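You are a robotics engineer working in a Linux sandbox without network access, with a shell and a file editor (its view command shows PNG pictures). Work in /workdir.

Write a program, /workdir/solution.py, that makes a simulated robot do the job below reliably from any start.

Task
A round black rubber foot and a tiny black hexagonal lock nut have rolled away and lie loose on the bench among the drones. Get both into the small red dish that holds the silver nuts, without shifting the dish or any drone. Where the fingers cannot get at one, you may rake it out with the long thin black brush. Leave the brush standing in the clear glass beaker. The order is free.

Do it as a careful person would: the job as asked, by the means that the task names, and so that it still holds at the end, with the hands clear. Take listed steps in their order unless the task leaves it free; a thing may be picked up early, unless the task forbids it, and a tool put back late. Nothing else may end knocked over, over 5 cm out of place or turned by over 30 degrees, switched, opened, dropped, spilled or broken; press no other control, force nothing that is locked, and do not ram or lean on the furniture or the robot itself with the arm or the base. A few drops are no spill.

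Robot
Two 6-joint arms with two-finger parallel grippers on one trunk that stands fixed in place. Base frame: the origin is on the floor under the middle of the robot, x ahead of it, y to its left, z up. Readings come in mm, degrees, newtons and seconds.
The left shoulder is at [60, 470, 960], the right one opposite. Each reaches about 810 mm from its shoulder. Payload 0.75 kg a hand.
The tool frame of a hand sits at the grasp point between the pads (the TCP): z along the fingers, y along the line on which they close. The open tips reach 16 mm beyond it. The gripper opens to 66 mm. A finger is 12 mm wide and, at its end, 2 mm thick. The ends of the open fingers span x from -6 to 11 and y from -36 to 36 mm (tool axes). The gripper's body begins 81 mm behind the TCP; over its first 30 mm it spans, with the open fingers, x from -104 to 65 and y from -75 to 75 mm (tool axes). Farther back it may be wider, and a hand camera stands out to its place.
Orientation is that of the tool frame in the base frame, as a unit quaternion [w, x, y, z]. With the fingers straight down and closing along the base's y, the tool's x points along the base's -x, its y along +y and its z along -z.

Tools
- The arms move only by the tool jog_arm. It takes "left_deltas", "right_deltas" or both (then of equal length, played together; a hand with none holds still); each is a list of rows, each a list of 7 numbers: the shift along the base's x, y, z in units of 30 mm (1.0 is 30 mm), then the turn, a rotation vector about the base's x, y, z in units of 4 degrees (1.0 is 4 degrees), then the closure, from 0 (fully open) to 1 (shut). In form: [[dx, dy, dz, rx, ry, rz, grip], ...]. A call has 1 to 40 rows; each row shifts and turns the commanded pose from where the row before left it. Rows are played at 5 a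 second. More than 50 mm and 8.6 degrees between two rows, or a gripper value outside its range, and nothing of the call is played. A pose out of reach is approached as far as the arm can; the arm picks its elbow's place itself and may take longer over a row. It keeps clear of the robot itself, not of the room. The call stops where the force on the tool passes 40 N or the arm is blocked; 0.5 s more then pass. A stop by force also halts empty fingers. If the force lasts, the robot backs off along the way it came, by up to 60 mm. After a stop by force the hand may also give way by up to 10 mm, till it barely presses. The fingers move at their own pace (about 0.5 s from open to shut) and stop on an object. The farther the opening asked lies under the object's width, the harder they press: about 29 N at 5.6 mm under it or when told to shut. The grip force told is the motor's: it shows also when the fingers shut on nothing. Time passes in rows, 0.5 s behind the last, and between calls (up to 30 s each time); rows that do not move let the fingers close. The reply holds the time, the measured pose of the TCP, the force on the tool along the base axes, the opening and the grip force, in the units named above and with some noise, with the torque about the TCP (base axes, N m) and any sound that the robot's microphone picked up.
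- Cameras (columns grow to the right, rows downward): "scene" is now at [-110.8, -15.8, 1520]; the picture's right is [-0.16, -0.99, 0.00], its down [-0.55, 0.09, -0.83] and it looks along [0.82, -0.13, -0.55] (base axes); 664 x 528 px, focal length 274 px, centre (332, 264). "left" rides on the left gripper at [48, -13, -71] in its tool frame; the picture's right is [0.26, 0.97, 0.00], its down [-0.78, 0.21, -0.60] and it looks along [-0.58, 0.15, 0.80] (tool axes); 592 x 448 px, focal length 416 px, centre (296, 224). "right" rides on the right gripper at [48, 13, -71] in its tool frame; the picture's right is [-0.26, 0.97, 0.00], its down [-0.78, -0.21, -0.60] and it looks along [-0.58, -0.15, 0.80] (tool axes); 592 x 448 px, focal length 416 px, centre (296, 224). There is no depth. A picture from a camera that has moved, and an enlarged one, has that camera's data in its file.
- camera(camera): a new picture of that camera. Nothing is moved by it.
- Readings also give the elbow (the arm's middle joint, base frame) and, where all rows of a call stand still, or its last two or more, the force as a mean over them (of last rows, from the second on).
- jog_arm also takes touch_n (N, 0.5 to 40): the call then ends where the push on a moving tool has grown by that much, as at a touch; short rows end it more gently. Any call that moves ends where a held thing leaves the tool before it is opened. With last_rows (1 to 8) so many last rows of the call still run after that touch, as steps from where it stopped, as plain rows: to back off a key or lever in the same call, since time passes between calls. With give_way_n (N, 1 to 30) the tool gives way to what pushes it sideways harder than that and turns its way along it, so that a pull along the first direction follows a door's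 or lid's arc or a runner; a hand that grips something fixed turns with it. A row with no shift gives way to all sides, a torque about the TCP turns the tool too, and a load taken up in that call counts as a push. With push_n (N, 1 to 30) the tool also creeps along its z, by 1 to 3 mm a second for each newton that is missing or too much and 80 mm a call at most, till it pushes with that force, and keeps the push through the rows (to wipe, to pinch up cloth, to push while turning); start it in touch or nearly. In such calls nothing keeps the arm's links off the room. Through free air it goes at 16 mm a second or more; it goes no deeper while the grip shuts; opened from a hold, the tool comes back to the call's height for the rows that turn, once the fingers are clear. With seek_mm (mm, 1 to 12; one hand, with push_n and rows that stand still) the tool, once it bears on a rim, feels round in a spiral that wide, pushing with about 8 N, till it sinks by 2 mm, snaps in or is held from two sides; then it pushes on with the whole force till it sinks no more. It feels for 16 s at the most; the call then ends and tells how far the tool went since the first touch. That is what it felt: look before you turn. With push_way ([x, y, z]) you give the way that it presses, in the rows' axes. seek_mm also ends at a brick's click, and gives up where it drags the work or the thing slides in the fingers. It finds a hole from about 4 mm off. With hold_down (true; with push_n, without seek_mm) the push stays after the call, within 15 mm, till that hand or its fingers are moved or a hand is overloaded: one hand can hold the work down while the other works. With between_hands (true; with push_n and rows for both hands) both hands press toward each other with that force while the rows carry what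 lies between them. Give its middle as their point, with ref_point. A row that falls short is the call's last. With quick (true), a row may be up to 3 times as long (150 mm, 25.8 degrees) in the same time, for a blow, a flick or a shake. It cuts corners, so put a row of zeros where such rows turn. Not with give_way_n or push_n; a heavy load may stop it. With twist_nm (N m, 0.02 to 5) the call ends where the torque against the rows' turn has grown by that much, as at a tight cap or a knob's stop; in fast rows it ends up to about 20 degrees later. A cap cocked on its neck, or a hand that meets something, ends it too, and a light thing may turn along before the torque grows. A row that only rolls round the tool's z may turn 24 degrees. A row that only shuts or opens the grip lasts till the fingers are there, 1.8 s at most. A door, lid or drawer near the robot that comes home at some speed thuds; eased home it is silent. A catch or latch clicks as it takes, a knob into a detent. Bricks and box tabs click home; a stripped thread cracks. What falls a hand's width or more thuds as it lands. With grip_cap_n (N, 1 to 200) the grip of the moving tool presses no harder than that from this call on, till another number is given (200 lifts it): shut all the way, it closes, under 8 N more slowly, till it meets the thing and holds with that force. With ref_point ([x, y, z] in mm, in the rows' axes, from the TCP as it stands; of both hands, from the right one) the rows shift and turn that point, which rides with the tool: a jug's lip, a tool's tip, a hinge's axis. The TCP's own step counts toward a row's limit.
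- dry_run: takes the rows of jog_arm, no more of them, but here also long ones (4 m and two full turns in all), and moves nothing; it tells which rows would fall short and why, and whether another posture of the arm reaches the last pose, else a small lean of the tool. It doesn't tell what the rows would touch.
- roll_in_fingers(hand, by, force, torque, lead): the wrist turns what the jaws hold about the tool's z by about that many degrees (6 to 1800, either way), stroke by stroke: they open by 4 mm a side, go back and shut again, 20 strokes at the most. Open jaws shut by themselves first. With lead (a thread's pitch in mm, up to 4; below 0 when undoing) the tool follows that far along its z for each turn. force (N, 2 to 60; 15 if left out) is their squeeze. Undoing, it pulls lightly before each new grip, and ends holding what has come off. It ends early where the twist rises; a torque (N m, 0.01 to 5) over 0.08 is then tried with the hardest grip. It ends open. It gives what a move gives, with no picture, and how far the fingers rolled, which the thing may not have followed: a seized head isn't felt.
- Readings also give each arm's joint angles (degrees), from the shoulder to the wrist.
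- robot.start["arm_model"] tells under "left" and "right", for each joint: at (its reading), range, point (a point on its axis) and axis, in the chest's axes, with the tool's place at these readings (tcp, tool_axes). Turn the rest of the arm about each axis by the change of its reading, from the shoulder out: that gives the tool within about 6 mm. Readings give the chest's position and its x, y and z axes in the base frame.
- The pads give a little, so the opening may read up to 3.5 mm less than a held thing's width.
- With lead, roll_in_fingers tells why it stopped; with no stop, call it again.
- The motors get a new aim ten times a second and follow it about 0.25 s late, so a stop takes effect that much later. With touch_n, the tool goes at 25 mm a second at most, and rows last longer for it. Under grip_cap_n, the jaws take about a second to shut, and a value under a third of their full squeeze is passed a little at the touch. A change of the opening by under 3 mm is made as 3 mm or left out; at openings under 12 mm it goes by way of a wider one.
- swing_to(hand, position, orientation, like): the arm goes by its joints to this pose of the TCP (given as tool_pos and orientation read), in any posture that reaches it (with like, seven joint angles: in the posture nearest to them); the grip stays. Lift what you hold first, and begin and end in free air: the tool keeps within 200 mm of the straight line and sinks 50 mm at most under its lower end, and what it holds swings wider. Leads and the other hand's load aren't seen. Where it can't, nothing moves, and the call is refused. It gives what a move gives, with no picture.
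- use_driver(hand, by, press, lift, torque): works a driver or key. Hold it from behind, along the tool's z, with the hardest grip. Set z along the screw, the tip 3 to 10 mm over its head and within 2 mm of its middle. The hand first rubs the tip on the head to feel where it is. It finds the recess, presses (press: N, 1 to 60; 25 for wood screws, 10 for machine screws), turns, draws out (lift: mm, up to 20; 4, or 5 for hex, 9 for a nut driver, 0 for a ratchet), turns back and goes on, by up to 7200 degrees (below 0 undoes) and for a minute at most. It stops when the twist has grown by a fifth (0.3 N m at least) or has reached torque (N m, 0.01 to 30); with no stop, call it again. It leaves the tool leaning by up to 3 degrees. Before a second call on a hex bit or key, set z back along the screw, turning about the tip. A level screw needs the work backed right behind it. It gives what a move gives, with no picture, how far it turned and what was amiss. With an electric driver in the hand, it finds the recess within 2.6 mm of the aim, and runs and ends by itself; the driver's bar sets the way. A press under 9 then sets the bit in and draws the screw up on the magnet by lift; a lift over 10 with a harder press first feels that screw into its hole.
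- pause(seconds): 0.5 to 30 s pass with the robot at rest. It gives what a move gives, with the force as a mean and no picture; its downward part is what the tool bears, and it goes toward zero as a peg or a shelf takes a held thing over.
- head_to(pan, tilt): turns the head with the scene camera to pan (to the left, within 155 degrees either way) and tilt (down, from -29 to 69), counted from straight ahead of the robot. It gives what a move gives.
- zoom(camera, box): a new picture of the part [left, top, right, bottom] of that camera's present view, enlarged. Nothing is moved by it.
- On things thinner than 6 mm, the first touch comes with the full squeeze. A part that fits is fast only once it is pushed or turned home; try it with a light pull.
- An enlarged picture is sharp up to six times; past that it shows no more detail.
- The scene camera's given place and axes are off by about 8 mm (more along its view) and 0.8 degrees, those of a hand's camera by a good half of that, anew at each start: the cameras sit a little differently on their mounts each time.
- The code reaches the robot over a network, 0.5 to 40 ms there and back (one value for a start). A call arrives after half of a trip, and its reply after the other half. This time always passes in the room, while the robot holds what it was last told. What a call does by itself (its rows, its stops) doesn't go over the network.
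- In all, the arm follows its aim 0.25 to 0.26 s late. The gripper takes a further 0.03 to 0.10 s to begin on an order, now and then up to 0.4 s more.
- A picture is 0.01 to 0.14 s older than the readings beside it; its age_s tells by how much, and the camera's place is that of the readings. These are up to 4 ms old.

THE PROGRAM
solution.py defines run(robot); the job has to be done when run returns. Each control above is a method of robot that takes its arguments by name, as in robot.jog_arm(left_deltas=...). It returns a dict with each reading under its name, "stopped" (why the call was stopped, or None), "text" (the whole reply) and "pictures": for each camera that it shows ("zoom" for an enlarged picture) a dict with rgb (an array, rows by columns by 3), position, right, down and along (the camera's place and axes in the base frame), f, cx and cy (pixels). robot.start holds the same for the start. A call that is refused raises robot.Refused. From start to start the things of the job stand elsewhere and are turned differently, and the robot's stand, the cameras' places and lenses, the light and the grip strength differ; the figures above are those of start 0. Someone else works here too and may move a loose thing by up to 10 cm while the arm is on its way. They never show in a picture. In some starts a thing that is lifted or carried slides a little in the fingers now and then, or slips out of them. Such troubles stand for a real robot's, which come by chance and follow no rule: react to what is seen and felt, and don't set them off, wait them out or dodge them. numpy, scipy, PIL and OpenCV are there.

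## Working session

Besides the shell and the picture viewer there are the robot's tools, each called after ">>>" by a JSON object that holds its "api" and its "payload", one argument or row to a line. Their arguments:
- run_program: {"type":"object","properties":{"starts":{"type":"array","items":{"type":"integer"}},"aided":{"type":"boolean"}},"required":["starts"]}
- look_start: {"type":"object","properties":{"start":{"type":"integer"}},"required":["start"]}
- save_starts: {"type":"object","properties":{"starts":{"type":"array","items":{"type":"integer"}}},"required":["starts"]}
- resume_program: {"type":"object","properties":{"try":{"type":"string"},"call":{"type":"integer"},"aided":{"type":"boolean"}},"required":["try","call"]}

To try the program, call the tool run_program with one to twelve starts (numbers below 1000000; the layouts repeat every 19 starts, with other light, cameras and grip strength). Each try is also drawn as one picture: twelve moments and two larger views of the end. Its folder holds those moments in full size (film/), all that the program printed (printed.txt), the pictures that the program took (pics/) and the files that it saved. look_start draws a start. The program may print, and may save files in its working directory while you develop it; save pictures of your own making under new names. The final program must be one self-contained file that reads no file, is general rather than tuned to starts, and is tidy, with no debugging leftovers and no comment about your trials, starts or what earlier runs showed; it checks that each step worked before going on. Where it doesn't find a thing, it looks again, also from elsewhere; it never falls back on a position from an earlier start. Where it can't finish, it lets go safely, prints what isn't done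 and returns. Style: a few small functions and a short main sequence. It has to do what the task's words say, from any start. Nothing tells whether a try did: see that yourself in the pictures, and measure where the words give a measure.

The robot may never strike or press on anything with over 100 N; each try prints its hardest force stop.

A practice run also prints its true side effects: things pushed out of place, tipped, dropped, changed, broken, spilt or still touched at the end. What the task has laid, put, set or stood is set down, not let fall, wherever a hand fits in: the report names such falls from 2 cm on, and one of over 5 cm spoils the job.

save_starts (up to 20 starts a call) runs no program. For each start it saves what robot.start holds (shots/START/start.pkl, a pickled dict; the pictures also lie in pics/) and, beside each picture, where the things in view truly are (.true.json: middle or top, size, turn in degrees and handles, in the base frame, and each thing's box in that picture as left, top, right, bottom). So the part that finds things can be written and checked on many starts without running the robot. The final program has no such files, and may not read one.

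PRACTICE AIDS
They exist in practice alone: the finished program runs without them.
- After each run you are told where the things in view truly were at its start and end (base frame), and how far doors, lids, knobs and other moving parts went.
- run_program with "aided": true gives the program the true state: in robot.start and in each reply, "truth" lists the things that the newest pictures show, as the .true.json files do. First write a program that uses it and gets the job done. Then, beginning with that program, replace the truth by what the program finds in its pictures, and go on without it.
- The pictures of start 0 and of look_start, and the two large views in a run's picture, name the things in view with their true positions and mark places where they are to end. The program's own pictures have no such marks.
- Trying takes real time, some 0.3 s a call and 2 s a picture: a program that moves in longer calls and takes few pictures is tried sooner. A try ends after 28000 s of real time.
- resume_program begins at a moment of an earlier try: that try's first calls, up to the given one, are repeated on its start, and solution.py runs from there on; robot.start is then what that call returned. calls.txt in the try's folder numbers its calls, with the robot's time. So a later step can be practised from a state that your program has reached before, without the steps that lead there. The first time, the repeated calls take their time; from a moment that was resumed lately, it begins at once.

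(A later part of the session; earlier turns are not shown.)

```bash
cd /workdir; cat runs/033_start40/dev.txt | cut -c1-200 | head -150
```

```text
[10 7] contents s(-23,10) s(27,16) s(0,17) s(-2,-18) s(21,-16) s(-26,-15)
[10 7] bench scene beaker [440. 258. 995.] dish (([ 482.8, -128.2]), 289) sights [[[361.0, -326.0]], [[393.0, -126.0]], [[340.0, 95.0]]] placed []
[10 7] plan lock nut 16.5 right tilt 0 swing -70 elbow 117
[13 13] mount [ 44.8  11.6 -76.2]
[13 13] locate lock nut [-2.6  7.1  0. ] ('true', [360.0, -313.0, 904.0], 0, ([-1.3, -6. , -4. ]))
[13 13] track [-0.1 -0.1  0. ] 79
[15 16] mount [ 44.8  11.6 -76.2]
[15 16] track [0.2 2.1 0. ] 89
[25 27] touch 899.6 [1.6, 1.2, 10.4] 
[26 27] mount [ 44.8  11.6 -76.2]
[26 27] track [0.3 1.1 0. ] 74
[31 32] mount [ 44.8  11.6 -76.2]
[31 32] track [ 0.5 -0.1  0. ] 73
[31 32] centred 899.6 [0.1 0.1 0.4]
[35 42] lifted lock nut 9.9 base [ 3.2  0.  15.9] shift [-1.5 10.  -0.4]
[35 42] spot [15. 18.  0.] -6.0 right tilt 5 swing 45 elbow 60
[37 50] dish [-1.9 -8.9 -0.4] twist [-0.5  0.3 -1.5] seen 148 ('true', [480.0, -120.0, 911.0], 0, ([ -0.6,  -7. , -11.8]))
[39 52] dish [ 0.8 -0.4 -1.1] twist [-1.   0.2 -2. ] seen 160 ('true', [480.0, -120.0, 911.0], 0, ([  0.2,  -6.3, -12.7]))
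[44 57] letting go lock nut 8.7 ('err', ([1., 1.]), 'z', 910.0, 'tilt', 7, 'dish', [480.0, -120.0])
[46 61] left lock nut ('err', ([7., 5.]), 'z', 899.0, 'tilt', 98, 'dish', [480.0, -120.0])
[54 67] contents l(20,19) s(-22,11) s(0,17) s(-2,-17) s(21,-16) s(-26,-15) s(28,14)
[54 67] bench scene beaker [440. 258. 995.] dish (([ 482.9, -128.2]), 294) sights [[], [[393.0, -126.0]], [[340.0, 95.0]]] placed ['l']
[54 67] plan rubber foot 2.2 right tilt 5 swing -10 elbow 85
[57 72] mount [ 44.8  11.6 -76.2]
[57 72] locate rubber foot [-3.2  1.   0. ] ('true', [389.0, -117.0, 911.0], 0, ([  0.5,  -8.2, -11. ]))
[57 72] track [-0.  0.  0.] 99
[59 76] mount [ 44.8  11.6 -76.2]
Trouble: the rubber foot is no longer before the fingers
[67 82] contents l(20,19) s(-23,10) s(-2,-18) s(21,-16) s(0,17) s(-26,-15) s(28,14)
[67 82] bench scene beaker [440. 258. 995.] dish (([ 482.9, -128.2]), 296) sights [[], [], [[340.0, 95.0]]] placed ['l']
[69 86] mount [ 44.8  11.6 -76.2]
[70 86] contents l(21,24) s(-1,-17) s(-24,-14) s(2,18) s(-21,12) s(22,-16) s(28,16)
[70 86] bench right beaker [440. 258. 995.] dish (([ 482.9, -128.2]), 296) sights [[], [], [[340.0, 95.0]]] placed ['l']
[72 89] mount [ 44.8  11.6 -76.2]
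[72 89] bench right beaker [440. 258. 995.] dish (([ 482.9, -128.2]), 296) sights [[], [[413.0, -85.0]], [[340.0, 95.0], [345.0, 80.0]]] placed ['l']
[74 94] plan rubber foot 5.2 right tilt 5 swing -70 elbow 66
[77 99] mount [ 44.8  11.6 -76.2]
[77 99] locate rubber foot None None
Trouble: the rubber foot is not where it was seen
[85 105] contents l(20,19) s(-2,-18) s(-23,10) s(0,17) s(21,-16) s(-26,-14) s(28,15)
[85 105] bench scene beaker [440. 258. 995.] dish (([ 482.9, -128.3]), 294) sights [[], [], [[340.0, 95.0]]] placed ['l']
[87 109] mount [ 44.8  11.6 -76.2]
[88 109] contents l(21,24) s(-24,-14) s(-21,12) s(-1,-17) s(1,18) s(22,-16) s(28,16)
[88 109] bench right beaker [440. 258. 995.] dish (([ 482.9, -128.3]), 294) sights [[], [], [[340.0, 95.0]]] placed ['l']
[90 112] mount [ 44.8  11.6 -76.2]
[90 112] bench right beaker [440. 258. 995.] dish (([ 482.9, -128.3]), 294) sights [[], [], [[340.0, 95.0], [346.0, 80.0]]] placed ['l']
[92 116] mount [ 44.8  11.6 -76.2]
[93 116] contents l(22,24) s(0,-19) s(23,-17) s(-24,-15) s(2,18) s(-20,11) s(30,15)
[93 116] bench right beaker [440. 258. 995.] dish (([ 482.9, -128.3]), 294) sights [[], [], [[340.0, 95.0], [346.0, 80.0]]] placed ['l']
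[95 119] mount [ 44.8  11.6 -76.2]
[95 119] bench right beaker [440. 258. 995.] dish (([ 482.9, -128.3]), 294) sights [[], [], [[340.0, 95.0], [346.0, 80.0]]] placed ['l']
[97 122] mount [ 44.8  11.6 -76.2]
[98 122] contents l(22,22) s(-1,-18) s(22,-16) s(-24,-15) s(-21,11) s(1,18) s(29,15)
[98 122] bench right beaker [440. 258. 995.] dish (([ 482.9, -128.3]), 294) sights [[], [], [[340.0, 95.0], [346.0, 80.0]]] placed ['l']
[100 125] mount [ 44.8  11.6 -76.2]
[101 125] contents r(35,25) s(-1,-17) s(-24,-14) s(2,18) s(23,-16) s(-20,12)
[101 125] bench right beaker [440. 258. 995.] dish (([ 482.9, -128.3]), 294) sights [[], [], [[340.0, 95.0], [346.0, 80.0]]] placed ['l']
[103 128] mount [ 44.8  11.6 -76.2]
[103 128] bench right beaker [440. 258. 995.] dish (([ 482.9, -128.3]), 294) sights [[], [], [[340.0, 95.0], [346.0, 80.0]]] placed ['l']
[107 135] mount [ 43.1 -13.3 -74.1]
[108 135] contents l(18,20) s(21,-17) s(-25,-15) s(-22,11) s(1,18) s(-1,-18) s(27,15)
[108 135] bench left beaker [440. 258. 995.] dish (([ 482.9, -128.3]), 294) sights [[], [[420.0, -72.0]], [[340.0, 95.0], [346.0, 80.0], [337.0, 96.0]]] placed ['l']
[110 141] plan rubber foot 6.3 right tilt 10 swing -60 elbow 65
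[113 146] mount [ 44.8  11.6 -76.2]
[113 146] locate rubber foot None None
Trouble: the rubber foot is not where it was seen
[121 152] contents l(20,19) s(-2,-18) s(-26,-14) s(-22,10) s(0,17) s(21,-17) s(28,14)
[121 152] bench scene beaker [440. 258. 995.] dish (([ 482.8, -128.3]), 291) sights [[], [], [[340.0, 95.0]]] placed ['l']
[121 152] plan brush 1.5 left tilt 25 swing -37 elbow 102 inward -39
[124 158] mount [ 43.1 -13.3 -74.1]
[124 158] locate brush [-1.6 -2.2  0. ] ('true', [347.0, 52.0, 906.0], 90, ([-8.5, 41. , -6. ]))
[124 158] track [0. 0. 0.] 3.2
[126 161] mount [ 43.1 -13.3 -74.1]
[126 161] track [2.8 0.3 0. ] -1.0
[134 170] touch 903.3 [1.2, 0.3, 9.6] 
[139 175] centred 903.3 [ 0.3 -0.5  0.6]
[141 180] lifted brush 5.9 base [23.3 -0.   8.3] shift [0.6 0.6 3.3]
[144 188] end [ 447.6  258.4 1027.5] expected [ 440.4  259.4 1019.3] ('brush-beaker', ([  5.,  -9., 157.]), [1021.0, 1186.0], 'tilt', 87, 'beaker', [434.0, 258.0, 947.0], 0)
[154 199] touch 1006.1 [0.1, 0.5, 1.3] ('brush-beaker', ([ -5., -14.,  38.]), [902.0, 1068.0], 'tilt', 86, 'beaker', [434.0, 258.0, 947.0], 0)
[155 201] letting go brush 5.9 ('brush-beaker', ([  9., -24.,  38.]), [903.0, 1067.0], 'tilt', 87, 'beaker', [434.0, 258.0, 947.0], 0)
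[157 204] released ('brush-beaker', ([  9., -25.,  38.]), [903.0, 1067.0], 'tilt', 87, 'beaker', [434.0, 258.0, 947.0], 0)
[165 211] contents l(20,19) s(-23,10) s(0,17) s(-2,-18) s(21,-16) s(-26,-14) s(29,15)
[165 211] bench scene beaker [440. 258. 995.] dish (([ 482.9, -128.3]), 286) sights [[], [], []] placed ['l']
[167 215] mount [ 44.8  11.6 -76.2]
[168 215] contents l(21,24) s(-1,-18) s(-24,-15) s(-21,12) s(2,18) s(22,-16) s(28,16)
[168 215] bench right beaker [440. 258. 995.] dish (([ 482.9, -128.3]), 286) sights [[], [], []] placed ['l', 'b']
[170 218] mount [ 44.8  11.6 -76.2]
[170 218] bench right beaker [440. 258. 995.] dish (([ 482.9, -128.3]), 286) sights [[], [], []] placed ['l', 'b']
[172 221] mount [ 44.8  11.6 -76.2]
[173 221] contents l(23,23) s(0,-18) s(-23,-16) s(23,-17) s(-21,11) s(2,18) s(30,15)
[173 221] bench right beaker [440. 258. 995.] dish (([ 482.9, -128.3]), 286) sights [[], [], []] placed ['l', 'b']
[175 224] mount [ 44.8  11.6 -76.2]
[175 224] bench right beaker [440. 258. 995.] dish (([ 482.9, -128.3]), 286) sights [[], [], []] placed ['l', 'b']
[177 228] mount [ 44.8  11.6 -76.2]
[178 228] contents l(23,21) s(-1,-18) s(-24,-15) s(22,-16) s(-21,11) s(1,18) s(28,15)
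[178 228] bench right beaker [440. 258. 995.] dish (([ 482.9, -128.3]), 286) sights [[], [], []] placed ['l', 'b']
[180 231] mount [ 44.8  11.6 -76.2]
[181 231] contents r(37,26) l(20,25) s(0,-17) s(23,-16) s(-23,-14) s(-20,12) s(2,18)
[181 231] bench right beaker [440. 258. 995.] dish (([ 482.9, -128.3]), 286) sights [[], [], []] placed ['l', 'b']
[183 234] mount [ 45.2  11.6 -75.9]
[183 234] bench right beaker [440. 258. 995.] dish (([ 482.9, -128.3]), 286) sights [[], [], []] placed ['l', 'b']
[187 242] mount [ 43.1 -13.3 -74.1]
[188 242] contents l(21,19) s(21,-18) s(-25,-15) s(-22,11) s(1,18) s(-2,-19) s(30,15)
[188 242] bench left beaker [440. 258. 995.] dish (([ 482.9, -128.3]), 286) sights [[], [], []] placed ['l', 'b']
[190 244] mount [ 43.1 -13.3 -74.1]
[191 244] contents l(18,18) s(20,-18) s(-22,11) s(-2,-19) s(-26,-16) s(1,18) s(27,13)
[191 244] bench left beaker [440. 258. 995.] dish (([ 482.9, -128.3]), 286) sights [[], [], []] placed ['l', 'b']
[193 248] mount [ 43.1 -13.3 -74.1]
[193 248] bench left beaker [440. 258. 995.] dish (([ 482.9, -128.3]), 286) sights [[], [], []] placed ['l', 'b']
[195 251] mount [ 43.1 -13.3 -74.1]
[195 251] bench left beaker [440. 258. 995.] dish (([ 482.9, -128.3]), 286) sights [[], [], [[546.0, 174.0]]] placed ['l', 'b']
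[197 254] mount [ 43.1 -13.3 -74.1]
[197 254] bench left beaker [440. 258. 995.] dish (([ 482.9, -128.3]), 286) sights [[], [], [[546.0, 174.0]]] placed ['l', 'b']
[199 256] mount [ 43.1 -13.3 -74.1]
[199 256] bench left beaker [440. 258. 995.] dish (([ 482.9, -128.3]), 286) sights [[], [], [[546.0, 174.0]]] placed ['l', 'b']
[201 259] mount [ 43.1 -13.3 -74.1]
[201 259] bench left beaker [440. 258. 995.] dish (([ 482.9, -128.3]), 286) sights [[], [], [[546.0, 174.0]]] placed ['l', 'b']
Trouble: the rubber foot or its goal is nowhere in sight
[208 263] contents l(20,19) s(-23,10) s(0,17) s(-2,-18) s(21,-16) s(-26,-15) s(28,15)
[208 263] bench scene beaker [440. 258. 995.] dish (([ 482.8, -128.3]), 286) sights [[], [], []] placed ['l', 'b']
[210 267] mount [ 45.2  11.6 -75.9]
[211 267] contents l(21,24) s(-24,-15) s(-21,12) s(-1,-18) s(2,18) s(22,-16) s(28,16)
[211 267] bench right beaker [440. 258. 995.] dish (([ 482.8, -128.3]), 286) sights [[], [], []] placed ['l', 'b']
[213 270] mount [ 44.8  11.6 -76.2]
[213 270] bench right beaker [440. 258. 995.] dish (([ 482.8, -128.3]), 286) sights [[], [[413.0, -86.0]], []] placed ['l', 'b']
[215 275] plan rubber foot 5.2 right tilt 5 swing -70 elbow 66
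[218 280] mount [ 44.8  11.6 -76.2]
[218 280] locate rubber foot None None
Trouble: the rubber foot is not where it was seen
[226 287] contents l(20,19) s(-23,10) s(0,17) s(-2,-18) s(21,-16) s(-26,-15) s(29,15)
[226 287] bench scene beaker [440. 258. 995.] dish (([ 482.9, -128.2]), 289) sights [[], [], []] placed ['l', 'b']
[228 290] mount [ 44.8  11.6 -76.2]
[229 290] contents l(21,23) s(-1,-18) s(-21,11) s(-25,-15) s(1,18) s(22,-17) s(28,15)
[229 290] bench right beaker [440. 258. 995.] dish (([ 482.9, -128.2]), 289) sights [[], [], []] placed ['l', 'b']
[231 294] mount [ 44.8  11.6 -76.2]
[231 294] bench right beaker [440. 258. 995.] dish (([ 482.9, -128.2]), 289) sights [[], [], []] placed ['l', 'b']
[233 297] mount [ 45.2  11.6 -75.9]
[234 297] contents l(22,24) s(0,-19) s(23,-17) s(-23,-16) s(2,18) s(-20,11) s(30,14)
[234 297] bench right beaker [440. 258. 995.] dish (([ 482.9, -128.2]), 289) sights [[], [], []] placed ['l', 'b']
[236 300] mount [ 45.2  11.6 -75.9]
[236 300] bench right beaker [440. 258. 995.] dish (([ 482.9, -128.2]), 289) sights [[], [], []] placed ['l', 'b']
[238 303] mount [ 45.2  11.6 -75.9]
[239 303] contents l(22,22) s(-1,-18) s(-21,11) s(22,-16) s(1,18) s(-25,-15) s(29,15)
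[239 303] bench right beaker [440. 258. 995.] dish (([ 482.9, -128.2]), 289) sights [[], [], []] placed ['l', 'b']
[241 306] mount [ 45.2  11.6 -75.9]
[242 306] contents r(37,24) l(20,25) s(0,-17) s(-20,12) s(-23,-14) s(2,18) s(22,-16)
[242 306] bench right beaker [440. 258. 995.] dish (([ 482.9, -128.2]), 289) sights [[], [], []] placed ['l', 'b']
[244 309] mount [ 45.2  11.6 -75.9]
[244 309] bench right beaker [440. 258. 995.] dish (([ 482.9, -128.2]), 289) sights [[], [], []] placed ['l', 'b']
[248 317] mount [ 43.1 -13.3 -74.1]
```

```bash
cd /workdir; cat dev/m_head.py dev/m_see.py
```

```text
"""Put the rubber foot and the lock nut into the red dish and stand the brush in the beaker.

The head camera finds the things, a hand's camera steers the last of the way, and the fingers feel for the bench.
After every go the head camera checks what is done. Lengths are in mm and angles in degrees.
"""
from collections import namedtuple
from itertools import product

import cv2
import numpy as np
from scipy.optimize import least_squares
from scipy.spatial import ConvexHull, KDTree
from scipy.spatial.transform import Rotation

# area: of the outline; likeness: the least match of that outline; opening and hover: of the fingers round the thing
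# and over the bench; squeeze (N), lift and roll: how it may be carried; rings: radius and height of level cuts
Thing = namedtuple("Thing", "name width height area likeness opening hover squeeze lift roll rings")
Dish = namedtuple("Dish", "middle rot seen misfit")         # seen: the length of outline that fits
Sight = namedtuple("Sight", "place heading view")
Load = namedtuple("Load", "thing pos rot base")             # the pose of the pick; the thing's base in the tool frame

NUT = Thing("lock nut", 11, 8, 77, 0.5, 31, 1.2, 11, 62, 40, ((5, 0), (5.1, 0.9), (4.1, 5.2), (3, 7.7)))
FOOT = Thing("rubber foot", 25, 23, 570, 0.78, 45, 9, 200, 55, 0, ((9, 0), (11.6, 4), (11.8, 17.3), (5.8, 21.8)))
BRUSH = Thing("brush", 9, 12, None, None, 44, 1.2, 200, 205, None, None)
SPARE = NUT._replace(name="silver nut")
THINGS = NUT, FOOT, BRUSH
BENCH, RIM = 900.0, 995.0                                   # heights of the bench top and of the beaker's rim
BEAKER_RADIUS = 35
DISH_CORE = np.array([36.3, 31.7, 0])                       # from the dish's middle to that of a rounded corner
NECK, HANDLE = 21, 130                                      # from the brush's head to the grip and to its end
LOOKOUTS = (330, 70), (330, 280), (430, 290), (430, 60), (570, 130), (570, 300)     # of the left hand, in a search
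TRIES, ROUNDS = 3, 2

UP = np.array([0.0, 0.0, 1.0])
BACK = np.array([0.3, 0.0, -1.0])                           # way out from a thing that keeps it in sight, tool frame
FULL_OPEN = 66.0
JOINT_LOW = np.array([-170, -95, 40, -170, 12, -168])
JOINT_HIGH = np.array([170, 66, 165, 170, 122, 168])
FRICTION = np.array([0.13, 1.0, 0.42, 0.1, 0.25, 0.15])     # how far a moving joint trails
SAG = np.array([0, -1.15, -0.25, 0, -0.05, 0])              # how far the weight pulls it off
FINGER_SIDES = (([7, 4.9, 16], [14, 8.9, -6], [0.4, 0.4, 0.6]),     # a fingertip's outline: from, to, outward
                ([7, 0, 16], [-1.8, 0, 16], [0, -0.8, 0.3]),
                ([-1.8, 0, 16], [-8.4, 1.8, -6], [0, -0.9, 0]))


class Trouble(Exception):
    """A step did not work; the caller looks again and retries."""


class Missing(Trouble):
    """The thing is not to be had where it was seen."""


# ---------------------------------------------------------------- shapes


def turn(axes, degrees):
    return Rotation.from_euler(axes, degrees, degrees=True).as_matrix()


def bearing(vector):
    return np.degrees(np.arctan2(vector[1], vector[0]))


def tool_rot(heading, tilt):
    """Fingers down, then tilted toward heading; the camera rides on the side behind them."""
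    return turn("ZY", [heading, 180 - tilt])


def heading_of(rot):
    return bearing(rot[:, 2] - rot[:, 0])


def tilt_of(rot):
    return np.degrees(np.arctan2(np.hypot(*rot[:2, 2]), -rot[2, 2]))


def circle(radius, count=36):
    angles = np.linspace(0, 2 * np.pi, count, endpoint=False)
    return radius * np.c_[np.cos(angles), np.sin(angles), np.zeros(count)]


def grid(middle, half_x, half_y, z, step=1.0):
    x, y = np.meshgrid(np.arange(-half_x, half_x + step, step), np.arange(-half_y, half_y + step, step))
    return np.dstack([x + middle[0], y + middle[1], np.full(x.shape, z)])


def dish_ring(radius, z):
    """The corners of a level line round the dish, in its own frame."""
    ring = circle(1, 24) @ turn("z", 7.5)
    return ring * radius + np.sign(ring) * DISH_CORE + z * UP


def dish_wall():
    """Points in the dish's wall, in its own frame."""
    plan = grid([0, 0], 52, 48, 0, 2).reshape(-1, 3)
    out = np.linalg.norm(np.maximum(abs(plan) - DISH_CORE, 0), axis=1)
    return np.vstack([plan[(out > 9) & (out < 15.5)] + up * UP for up in (2, 8, 15, 22)])


def finger_edges(opening):
    """Points just inside and just outside the outline of both fingertips, in the tool frame."""
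    edge = np.array([np.vstack([np.linspace(start, end, 14) + way * np.array(out) for start, end, out in FINGER_SIDES])
                     for way in (-1, 1)])
    return np.hstack([(edge + [0, opening / 2, 0]) * [1, side, 1] for side in (-1, 1)])


def finger_points(opening):
    """Points on the fingers, in the tool frame."""
    return np.array([(2.5 + x * (4.5 + 0.35 * up), side * (opening / 2 + 2 + 0.2 * up), 16 - up)
                     for up, x, side in product((0, 4, 8, 14, 20, 30, 45, 65), (-1, 0, 1), (-1, 1))])


def hand_points(opening):
    """Points on the fingers and under the gripper's body and camera, in the tool frame."""
    body, camera = grid([-20, 0], 85, 76.5, -81, 17), grid([65, 0], 0, 76.5, -111, 17)
    return np.vstack([finger_points(opening), body.reshape(-1, 3), camera.reshape(-1, 3)])


# ---------------------------------------------------------------- seeing


def disc(radius):
    return cv2.getStructuringElement(cv2.MORPH_ELLIPSE, (2 * int(radius) + 1,) * 2)


def outlines(mask):
    """The outline of each patch of a mask, also of those that lie in another's hole."""
    found, tree = cv2.findContours(np.uint8(mask), cv2.RETR_CCOMP, cv2.CHAIN_APPROX_NONE)
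    return [points[:, 0] for i, points in enumerate(found) if tree[0, i, 3] < 0 and len(points) > 12]


def distance_to(mask):
    return cv2.distanceTransform(np.uint8(~mask), cv2.DIST_L2, 3)


class View:
    """A picture with its camera, sorted into bare bench, black things and red things."""

    def __init__(self, picture):
        self.eye = np.array(picture["position"], float)
        self.axes = np.array([picture["right"], picture["down"], picture["along"]])
        self.f, self.middle = picture["f"], np.array([picture["cx"], picture["cy"]]) - 0.5
        self.rgb = cv2.GaussianBlur(picture["rgb"].astype(np.float32), (0, 0), 0.9) + 2
        self.size = np.array(self.rgb.shape[1::-1])
        self.shown = np.ones(self.rgb.shape[:2], bool)
        r, g, b = self.rgb.transpose(2, 0, 1)
        beige = (g > 70) & (g > 0.8 * r) & (b > 0.55 * r) & (b < 0.98 * r)
        r, g, b = (self.rgb / (np.median(self.rgb[beige], axis=0) if beige.any() else 150)).transpose(2, 0, 1)
        coarse = cv2.resize(g, None, fx=0.125, fy=0.125, interpolation=cv2.INTER_AREA)
        light = cv2.blur(cv2.morphologyEx(coarse, cv2.MORPH_CLOSE, disc(14)), (5, 5))
        shade = g / np.maximum(cv2.resize(light, tuple(self.size)), 0.55)
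        tone = shade * (1 - 1.6 * np.clip(b / r - 1.05, 0, 0.22))
        coloured = (r > 1.25 * g + 0.03) | (g > 1.25 * r + 0.03)
        self.ridge = cv2.morphologyEx(shade, cv2.MORPH_BLACKHAT, disc(3))       # thin dark lines
        self.red = r > 1.55 * g + 0.04
        self.black = (tone < 0.36) & ~coloured
        self.bare = (tone >= 0.36) & ~coloured & ((b < 1.25 * r + 0.02) | (self.rgb[..., 0] > 235))

    def keep(self, shown):
        """Leave out all but this part of the picture."""
        self.shown, self.black, self.red = shown, self.black & shown, self.red & shown
        return self

    def project(self, points):
        local = (points - self.eye) @ self.axes.T
        return local[..., :2] / np.maximum(local[..., 2:], 1) * self.f + self.middle

    def hull(self, points):
        """The outline in the picture of a body with these points."""
        return cv2.convexHull(self.project(points).astype(np.float32))[:, 0]

    def filled(self, outline):
        return cv2.fillPoly(np.zeros(self.shown.shape, np.uint8), [np.rint(outline).astype(np.int32)], 1) > 0

    def rays(self, pixels):
        rays = (pixels - self.middle) / self.f @ self.axes[:2] + self.axes[2]
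        return rays / np.linalg.norm(rays, axis=-1, keepdims=True)

    def on_level(self, pixels, z):
        """Where the rays through these pixels meet the height z."""
        rays = self.rays(pixels)
        return self.eye + rays * (z - self.eye[2]) / np.minimum(rays[..., 2:], -0.01)

    def slid(self, point, z):
        """The point, moved along its ray to the height z."""
        return self.on_level(self.project(point), z)

    def scale(self, point):
        """Pixels to the millimetre around a point."""
        offset = point - self.eye
        return self.f * np.sqrt(np.linalg.norm(offset) / (offset @ self.axes[2]) ** 3)

    def sample(self, image, points):
        """What an image of this view holds where these points appear; zero outside it."""
        u, v = np.moveaxis(np.rint(self.project(points)).astype(int), -1, 0)
        inside = (u >= 0) & (v >= 0) & (u < self.size[0]) & (v < self.size[1])
        return image[v * inside, u * inside] * inside


def head_view(robot):
    """The head camera's picture, and the bench top in it enlarged in three parts that are set side by side."""
    whole = View(robot.camera(camera="scene")["pictures"]["scene"])
    top, (width, height) = whole.project(np.array([730, 0, RIM]))[1], whole.size * 5 / 16
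    parts = [robot.zoom(camera="scene", box=[left, top, left + width, top + height])["pictures"]["zoom"]
             for left in whole.size[0] / 2 + width * np.array([-1.5, -0.5, 0.5])]
    view = View(dict(parts[0], rgb=np.hstack([part["rgb"] for part in parts])))
    labels = cv2.connectedComponents(np.uint8(view.bare), connectivity=4)[1]
    bench = labels == np.bincount(labels[labels > 0], minlength=2)[1:].argmax() + 1
    return whole, view.keep(np.maximum.accumulate(bench[::-1])[::-1])


def close_up(robot, camera, view, point, half):
    """An enlargement of the camera's view that reaches half millimetres to either side of the point."""
    size = view.size * min(2 * half * view.scale(point) / view.size[0], 1)
    corner = np.clip(view.project(point) - size / 2, 0, view.size - size)
    near = View(robot.zoom(camera=camera, box=np.r_[corner, corner + size].round(2).tolist())["pictures"]["zoom"])
    near.eye = view.eye
    return near


def patches(view, mask, z):
    """Hull, place (at the height z) and area in mm2 of each patch that lies wholly in the picture."""
    for outline in outlines(mask):
        hull = cv2.convexHull(outline)[:, 0]
        moments = cv2.moments(hull)
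        if moments["m00"] > 20 and (hull > 0).all() and (hull < view.size - 1).all():
            place = view.on_level(np.array([moments["m10"], moments["m01"]]) / moments["m00"], z)
            yield hull, place, moments["m00"] / view.scale(place) ** 2


def edge_scores(view, pairs, places, penalty=1):
    """For each place of a grid, the share of the pairs of points that straddle a dark thing's edge when set there."""
    inner, outer = view.sample(np.log(view.rgb.max(axis=2)), places[:, :, None, None] + pairs).transpose(2, 0, 1, 3)
    return cv2.GaussianBlur(np.clip(2 * (outer - inner), -penalty, 1).mean(axis=2), (0, 0), 1.0)


def match_lump(view, thing, base, within, penalty=1):
    """Where on the level of base the nut's or the foot's outline fits best, and how well; bright edges cost penalty."""
    hull = view.hull(np.vstack([circle(radius) + base + z * UP for radius, z in thing.rings]))
    hull = np.vstack([hull, hull[:1]])
    way = np.r_[0, np.cumsum(np.linalg.norm(np.diff(hull, axis=0), axis=1))]
    outline = np.transpose([np.interp(np.arange(60) * way[-1] / 60, way, column) for column in hull.T])
    out = (np.roll(outline, -1, axis=0) - np.roll(outline, 1, axis=0))[:, ::-1] * [1, -1]
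    middle = base + thing.height / 2 * UP
    out *= view.scale(middle) * (0.3 + thing.width / 35) / np.linalg.norm(out, axis=1, keepdims=True)
    pairs = view.eye + view.rays(np.array([outline - out, outline + out])) * np.linalg.norm(middle - view.eye) - middle
    places = grid(base, within, within, base[2], 0.5)
    scores = np.max([edge_scores(view, pairs * size + middle - base, places, penalty)
                     for size in (0.92, 1, 1.08)], axis=0)
    return places.reshape(-1, 3)[scores.argmax()], scores.max()


def find_lumps(view, thing):
    """The black patches of the thing's size and outline that no wire leads to, the likeliest first."""
    found = []
    for hull, place, area in patches(view, ~view.bare, BENCH + 0.45 * thing.height):
        misfit = abs(np.log(area / thing.area))
        short, long = sorted(cv2.minAreaRect(hull)[1])
        if misfit < 0.6 and long < 1.6 * short:
            inside = view.filled(hull)
            away = distance_to(inside) / view.scale(place)
            black, wire = view.black[inside].mean(), view.ridge[(away > 2.5) & (away < 6)].max(initial=0)
            if black > 0.45 and wire < 0.4:
                base, score = match_lump(view, thing, np.r_[place[:2], BENCH], 6)
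                if score > thing.likeness:
                    found.append((misfit - black + 4 * wire - score, Sight(base, None, view)))
    return [sight for _, sight in sorted(found, key=lambda pair: pair[0])]


def as_brush(points, slack):
    """If these points of a 0.5 mm grid form a head and a handle: where the two meet, and the handle's heading."""
    handle = points
    for _ in range(3):
        if len(handle) < 1000:
            return None
        middle, axis = handle.mean(axis=0), np.linalg.eigh(np.cov(handle.T))[1][:, 2]
        along = (points - middle) @ axis
        slices = ((along - along.min()) / 2).astype(int)
        widths = np.bincount(slices) / 8
        wide = widths > np.median(widths) + 7
        handle = points[~wide[slices] & (widths[slices] > 0.7 * np.median(widths))]
    if 4 < np.median(widths) < 14.5 and 0.02 < wide.mean() < 0.33:
        start = min(along[wide[slices]], key=abs)
        if abs(along - start).max() > HANDLE - slack:
            return np.r_[(middle + start * axis)[:2], BENCH], bearing(-start * axis)
    return None


def find_brushes(view, slack):
    """The long black patches that have the shape of the lying brush."""
    for outline in outlines(view.black):
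        rim = view.on_level(outline, BENCH + 6)[:, :2]
        low, high = rim.min(axis=0), rim.max(axis=0)
        if 90 < np.linalg.norm(high - low) < 260:
            places = grid((low + high) / 2, *(high - low) / 2, BENCH + 6, 0.5)
            if found := as_brush(places[view.sample(view.filled(outline), places)], slack):
                yield Sight(*found, view)


def find(view, thing, slack=12):
    """All that looks like the thing on the part of the bench that the arms serve; the brush may seem short by slack."""
    sights = find_brushes(view, slack) if thing is BRUSH else find_lumps(view, thing)
    return [sight for sight in sights if 200 < sight.place[0] < 700 and abs(sight.place[1]) < 440]


def fit_dish(view, middle, yaw):
    """Fit the dish to the red outline. Where something hides a part, the outline runs inside and counts for little."""
    shell, scale = np.vstack([dish_ring(14.7, 8), dish_ring(15.4, 17), dish_ring(13.5, 22.2)]), view.scale(middle)
    solid = cv2.morphologyEx(np.uint8(view.red), cv2.MORPH_OPEN, disc(2 * scale))
    outline = np.vstack([np.zeros((0, 2), int)] + outlines(solid))
    near = np.linalg.norm(view.on_level(outline, middle[2] + 15) - middle, axis=1) < 110
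    outline = outline[near & ((outline > 1) & (outline < view.size - 2)).all(axis=1)][::3]

    def pose(change):
        return middle + change[:3], turn("zxy", change[3:] + [yaw, 0, 0])

    def gaps(change, give_outside, give_inside):
        pos, rot = pose(change)
        sides = ConvexHull(view.project(shell @ rot.T + pos)).equations
        outside = (outline @ sides[:, :2].T + sides[:, 2]).max(axis=1) / scale
        give = np.where(outside > 0, give_outside, give_inside)
        return np.r_[give * np.arctan(outside / give), change / [100, 100, 8, 20, 1, 1]]

    change = np.zeros(6)
    for give in (20, 2), (4, 0.7), (0.5, 0.5):
        fit = least_squares(gaps, change, args=give, max_nfev=30)
        change = fit.x
    return Dish(*pose(change), (abs(fit.fun[:-6]) < 0.5).sum() * 3 / scale, fit.cost)


def find_dish(view):
    """The fitted dish, if the largest red patch has its size."""
    for outline in sorted(outlines(view.red), key=cv2.contourArea)[-1:]:
        (x, y), sides, yaw = cv2.minAreaRect(view.on_level(outline, BENCH + 15)[:, :2].astype(np.float32))
        if 85 < min(sides) and max(sides) < 140:
            fits = [fit_dish(view, np.array([x, y, BENCH]), yaw + extra) for extra in (0, 90)]
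            return min(fits, key=lambda dish: dish.misfit)
    return None


def dish_contents(view, dish):
    """The things that show in the dish, each with its spot in the dish's frame."""
    scale, mouth = view.scale(dish.middle), view.filled(view.hull(dish_ring(10, 22) @ dish.rot.T + dish.middle))
    glow = view.rgb[..., 0] * mouth / np.percentile(view.rgb[mouth, 0], 70)
    dark, dim = mouth & (glow < 0.25), glow < 0.65 * cv2.morphologyEx(glow, cv2.MORPH_CLOSE, disc(7 * scale))
    rest, spots, contents = mouth & (dark | dim | ~view.red), grid([0, 0], 41, 36, 0).reshape(-1, 3), []
    for thing, mask, needed in (FOOT, rest, 0.8), (NUT, dark, 0.14), (SPARE, rest, 0.6):
        body = np.vstack([circle(radius * part, 12) + (z + 2) * UP for radius, z in thing.rings for part in (0.5, 1)])
        points = (spots[:, None] + body) @ dish.rot.T + dish.middle
        while (cover := view.sample(mask & rest, points).mean(axis=1)).max() > needed:
            contents.append((thing, spots[cover.argmax()]))
            rest = rest & (distance_to(view.filled(view.hull(points[cover.argmax()]))) > scale * thing.width / 10)
    return contents


def clutter(view, place):
    """Points that may belong to something other than the thing at this place."""
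    labels = cv2.connectedComponents(np.uint8(view.shown & ~view.bare))[1]
    others, points = (labels > 0) & ~np.isin(labels, view.sample(labels, circle(2.5) + place + 4 * UP)), []
    if dish := find_dish(view):
        wall, middle = dish_wall() @ dish.rot.T, view.slid(dish.middle, BENCH)
        others &= distance_to(view.filled(view.hull(wall + dish.middle))) > 8 * view.scale(middle)
        if np.linalg.norm(place - middle) > 30:
            points.append(wall + middle)
    for up in range(8, 90, 8):
        if up <= 16:                                        # higher than that, a thing needs something under it
            places = grid(place, 180, 180, BENCH, 3).reshape(-1, 3)
        places = places[view.sample(others, places + up * UP)]
        points.append(places + up * UP)
    return np.vstack(points)


def find_beaker(view, middle, half_x, half_y):
    """The middle of the beaker's rim, which shows as a thin dark ring, or None."""
    places = grid(middle, half_x, half_y, RIM)
    lines = view.sample(np.clip(view.ridge / 0.1, 0, 1), places).astype(np.float32)
    off = abs(np.linalg.norm(grid([0, 0], 44, 44, 0), axis=2) - BEAKER_RADIUS)
    on, beside = off < 1, (off > 4) & (off < 8)
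    score = cv2.filter2D(lines, -1, on / on.sum() - 1.5 * beside / beside.sum(), borderType=cv2.BORDER_CONSTANT)
    return places.reshape(-1, 3)[score.argmax()] if score.max() > 0.22 else None


def clear_sight(view, point):
    """The least shift of the point toward the camera, on its level, after which nothing black lies behind it."""
    scale = view.scale(point)
    room = distance_to(cv2.morphologyEx(np.uint8(view.black), cv2.MORPH_OPEN, disc(2 * scale)) > 0) / scale
    shifts = np.arange(0, 101, 10)[:, None] * turn("z", bearing(view.eye - point))[:, 0]
    return shifts[np.minimum(view.sample(room, point + shifts), 25).argmax()]


def brush_end(view, before, expected):
    """The point nearest to the expected one on the ray through the hanging brush's lower end, or None."""
    pixels = np.dstack(np.meshgrid(*map(np.arange, view.size)))
    new = view.black & (view.rgb[..., 1] < 0.6 * before.sample(before.rgb[..., 1], view.on_level(pixels, RIM)))
    rays = view.rays(pixels[cv2.morphologyEx(np.uint8(new), cv2.MORPH_OPEN, disc(2 * view.scale(expected))) > 0])
    points = view.eye + rays * (rays @ (expected - view.eye))[:, None]
    points = points[np.linalg.norm(points - expected, axis=1) < 50]
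    return points[np.argsort(points[:, 2])[:40]].mean(axis=0) if len(points) > 100 else None


def brush_stands(view, beaker):
    """Whether a black rod runs from the beaker's floor to its rim."""
    floor = np.vstack([circle(radius) for radius in range(4, 29, 4)]) + [*beaker[:2], BENCH + 6]
    rods = np.linspace(floor[:, None], beaker + circle(BEAKER_RADIUS - 4, 72), 20)
    return view.sample(view.black, rods).mean(axis=0).max() > 0.8
```

```bash
cd /workdir; cat dev/m_arm.py
```

```text
# ---------------------------------------------------------------- moving


class Arm:
    """One arm, steered joint by joint so that sag and friction can be allowed for."""

    def __init__(self, robot, side):
        self.robot, self.side = robot, side
        model = robot.start["arm_model"][side]
        shoulder, elbow, wrist = np.array(model["point"])[[1, 3, 5]]
        self.shoulder = shoulder + robot.start["chest position"]
        links = np.diff([shoulder, elbow, wrist, model["tcp"]], axis=0)
        self.upper, self.fore, self.hand = np.linalg.norm(links, axis=1)
        self.crook = model["at"][3] - np.degrees(np.arccos(links[0] @ links[1] / self.upper / self.fore))
        self.sag, self.way, self.grip = SAG, np.zeros(6), 0.0
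        self.read(robot.start)
        self.aim = self.pos, self.rot

    def fk(self, q):
        fore = turn("ZY", [q[0], q[1] + q[2]])
        rot = fore @ turn("ZYZ", q[3:])
        elbow = self.shoulder + self.upper * turn("ZY", [q[0], q[1] + self.crook])[:, 2]
        return elbow + self.fore * fore[:, 2] + self.hand * rot[:, 2], rot

    def ik(self, pos, rot):
        x, y, z = pos - self.hand * rot[:, 2] - self.shoulder
        cos = (x * x + y * y + z * z - self.upper ** 2 - self.fore ** 2) / (2 * self.upper * self.fore)
        bend = np.arccos(np.clip(cos, -1, 1))
        rise = np.arctan2(self.fore * np.sin(bend), self.upper + self.fore * np.cos(bend))
        q = np.degrees([np.arctan2(y, x), np.arctan2(np.hypot(x, y), z) - rise, bend]) + [0, -self.crook, self.crook]
        wrist = Rotation.from_matrix(turn("ZY", [q[0], q[1] + q[2]]).T @ rot)
        return np.r_[q, wrist.as_euler("ZYZ", degrees=True)]

    def margin(self, pos, rot):
        """Degrees left to the nearest joint limit at this pose."""
        q = self.ik(pos, rot)
        return min((q - JOINT_LOW).min(), (JOINT_HIGH - q).min())

    def strain(self, pos, rot):
        """A cost for stretching the arm, whose friction then reads as a force near the one that stops it."""
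        return max(0, 58 - self.ik(pos, rot)[2]) / 2

    def within_reach(self, pos, rot):
        """pos, drawn in toward the shoulder as far as the arm needs."""
        for part in np.linspace(0, 0.5, 51):
            nearer = pos + (self.shoulder - pos) * [part, part, 0]
            if self.ik(nearer, rot)[2] >= JOINT_LOW[2]:
                break
        return nearer

    def read(self, reply):
        self.pos = np.array(reply[self.side + "_tool_pos"])
        self.rot = Rotation.from_quat(reply[self.side + "_orientation"], scalar_first=True).as_matrix()
        self.opening, self.upthrust = reply[self.side + "_opening"], reply[self.side + "_wrist_force"][2]
        self.q, self.parked = self.ik(self.pos, self.rot), False

    def play(self, rows, **options):
        for first in range(0, len(rows), 40):
            reply = self.robot.jog_arm(**{self.side + "_deltas": rows[first:first + 40]}, **options)
            self.read(reply)
            if reply["stopped"]:
                self.aim = self.pos, self.rot
                raise Trouble(reply["stopped"])

    def follow(self, path, free=True):
        """Play a list of joint postures, each aimed ahead by what the joints will trail."""
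        before, rows = self.q, []
        for q in path:
            self.way = np.where(abs(q - before) > 0.06, np.sign(q - before), self.way)
            pos, rot = self.fk(q + self.sag + FRICTION * self.way)
            spin = Rotation.from_matrix(rot @ self.aim[1].T).as_rotvec(degrees=True)
            step = np.r_[(pos - self.aim[0]) / 30, spin / 4]
            parts = int(max(np.linalg.norm(step[:3]) / 1.6, np.linalg.norm(step[3:]) / 2.1)) + 1
            rows += [[*(step / parts).tolist(), self.grip]] * parts
            self.aim, before = (pos, rot), q
        self.play(rows + [[0] * 6 + [self.grip]])
        if free:
            self.sag = self.sag + 0.4 * np.clip(path[-1] - self.q, -1, 1)

    def travel(self, pos, rot):
        """Go through free air, all joints in step."""
        goal = self.ik(pos, rot)
        count = int(max(abs(goal - self.q).max() / 6, np.linalg.norm(pos - self.pos) / 30)) + 2
        self.follow(np.linspace(self.q, goal, count + 1)[1:])

    def line(self, pos, rot, step=15, free=True):
        """Go in a straight line; free is false where the tool may touch something."""
        if self.ik(pos, rot)[2] < 20:
            raise Trouble(f"the {self.side} arm cannot reach there")
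        spin = Rotation.from_matrix(rot @ self.rot.T).as_rotvec()
        count = int(max(np.linalg.norm(pos - self.pos) / step, np.degrees(np.linalg.norm(spin)) / 5)) + 1
        path = [self.ik(self.pos + (pos - self.pos) * part, Rotation.from_rotvec(spin * part).as_matrix() @ self.rot)
                for part in np.arange(1, count + 1) / count]
        self.follow(path, free)

    def nudge(self, up):
        self.aim = self.aim[0] + up * UP, self.aim[1]
        self.play([[0, 0, float(up) / 30, 0, 0, 0, self.grip], [0] * 6 + [self.grip]])

    def lower_to(self, pos, rot):
        """Settle over pos and come straight down, so that the joints' friction holds no surprise at the end."""
        for _ in range(4):
            self.line(pos + 12 * UP, rot, 10)
            if np.linalg.norm((pos - self.pos)[:2]) < 1.5:
                break
        self.line(pos + 5 * UP, rot, 3, free=False)
        for _ in range(2):
            if self.pos[2] > pos[2] + 0.5:
                self.nudge(max(pos[2] - self.pos[2], -6))

    def touch_down(self):
        """Sink in short steps till something holds the tool up, then ease off."""
        for height in self.pos[2] - np.arange(2, 37, 2):
            self.nudge(-2)
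            if self.pos[2] > height + (2.5 if self.upthrust > 8 else 6):     # friction alone can stall it briefly
                return self.nudge(self.pos[2] - height)
        raise Trouble("nothing was felt below the tool")

    def open_to(self, width, **options):
        self.grip = 1 - float(width) / FULL_OPEN
        self.play([[0] * 6 + [self.grip]] * 2, **options)

    def park(self):
        """Lift the hand out of the head camera's view; the closing swing sets the motors' aim to a known pose."""
        pos, rot = self.shoulder + [200, -0.08 * self.shoulder[1], 270], tool_rot(0, 15)
        self.travel(pos, rot)
        quat = Rotation.from_matrix(rot).as_quat(scalar_first=True)
        self.read(self.robot.swing_to(hand=self.side, position=pos.tolist(), orientation=quat.tolist()))
        self.aim, self.sag, self.parked = (pos, rot), SAG, True


class Hand(Arm):
    """An arm with its camera and what it holds."""

    def __init__(self, robot, side):
        super().__init__(robot, side)
        told = (robot.start["pictures"][side]["position"] - self.pos) @ self.rot
        self.mounts = told + np.array([grid([0, 0], 18, 18, z, 0.5) for z in range(-15, 16, 3)]) @ turn("y", 30)
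        self.evidence = np.zeros(self.mounts.shape[:3])
        self.load = None

    def look(self):
        """A picture, its camera moved to where the fingertips in all pictures so far show that it truly sits."""
        view = View(self.robot.camera(camera=self.side)["pictures"][self.side])
        if self.load is None:
            tips = finger_edges(self.opening) @ self.rot.T
            self.evidence += [edge_scores(view, tips, view.eye - layer @ self.rot.T) for layer in self.mounts]
        view.eye = self.pos + self.rot @ self.mounts.reshape(-1, 3)[self.evidence.argmax()]
        return view

    def look_past_fingers(self):
        """A picture with the open fingers left out."""
        view, corners = self.look(), finger_edges(self.opening)[1].reshape(2, -1, 3)[:, [0, 14, 27]]
        (left, right), (width, height) = view.project(self.pos + corners @ self.rot.T), view.size
        free = np.vstack([[0, 0], [0, left[0, 1] + 30], left, [left[2, 0], height],
                          [right[2, 0] + 60, height], right[::-1], [width, right[0, 1] - 10], [width, 0]])
        return view.keep(view.filled(free))

    def look_down_at(self, place):
        rot = tool_rot(bearing(place - self.shoulder), 0)
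        self.travel(self.within_reach(place + rot @ [75, 0, -260], rot), rot)
        return self.look_past_fingers()

    def tip_height(self):
        return self.pos[2] + (finger_points(self.opening) @ self.rot[2]).min()

    def holds(self, thing):
        return 0.55 * thing.width < self.opening < 1.15 * thing.width + 3

    def grasp(self, thing):
        if thing is not BRUSH:
            self.open_to(0, grip_cap_n=6)                   # gently at first, so that it settles between the pads
        self.open_to(0, grip_cap_n=thing.squeeze)
        if self.opening > thing.width + 2:                  # a light squeeze stalls where the tips rub the bench
            self.open_to(0, grip_cap_n=200)
        if not self.holds(thing):
            raise Trouble(f"the fingers missed the {thing.name}")

    def check_hold(self):
        if not self.holds(self.load.thing):
            raise Trouble(f"the {self.load.thing.name} slipped")

    def let_go(self, wider):
        self.load = None
        self.open_to(min(self.opening + wider, FULL_OPEN))

    def put_back(self):
        """Set what is held down where it was taken."""
        thing, pos, rot, _ = self.load
        self.line(np.r_[self.pos[:2], max(self.pos[2], pos[2] + thing.lift)], self.rot)
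        self.travel(pos + thing.lift * UP, rot)
        self.line(pos + 10 * UP, rot)
        self.touch_down()

    def withdraw(self):
        """Put back whatever is still held and park with open fingers. Tells whether the hand got there."""
        for _ in range(TRIES):
            try:
                if self.load and self.holds(self.load.thing):
                    self.put_back()
                if self.grip == 1:
                    self.let_go(12)
                if not self.parked:
                    above = np.r_[self.pos[:2] - 30 * self.rot[:2, 2], max(self.pos[2], RIM + 70)]
                    self.line(self.within_reach(above, self.rot), self.rot, 25)
                    self.grip = 0.0
                    self.park()
                return True
            except (Trouble, self.robot.Refused) as trouble:
                print("Trouble:", trouble)
        self.let_go(12)
        return False
```

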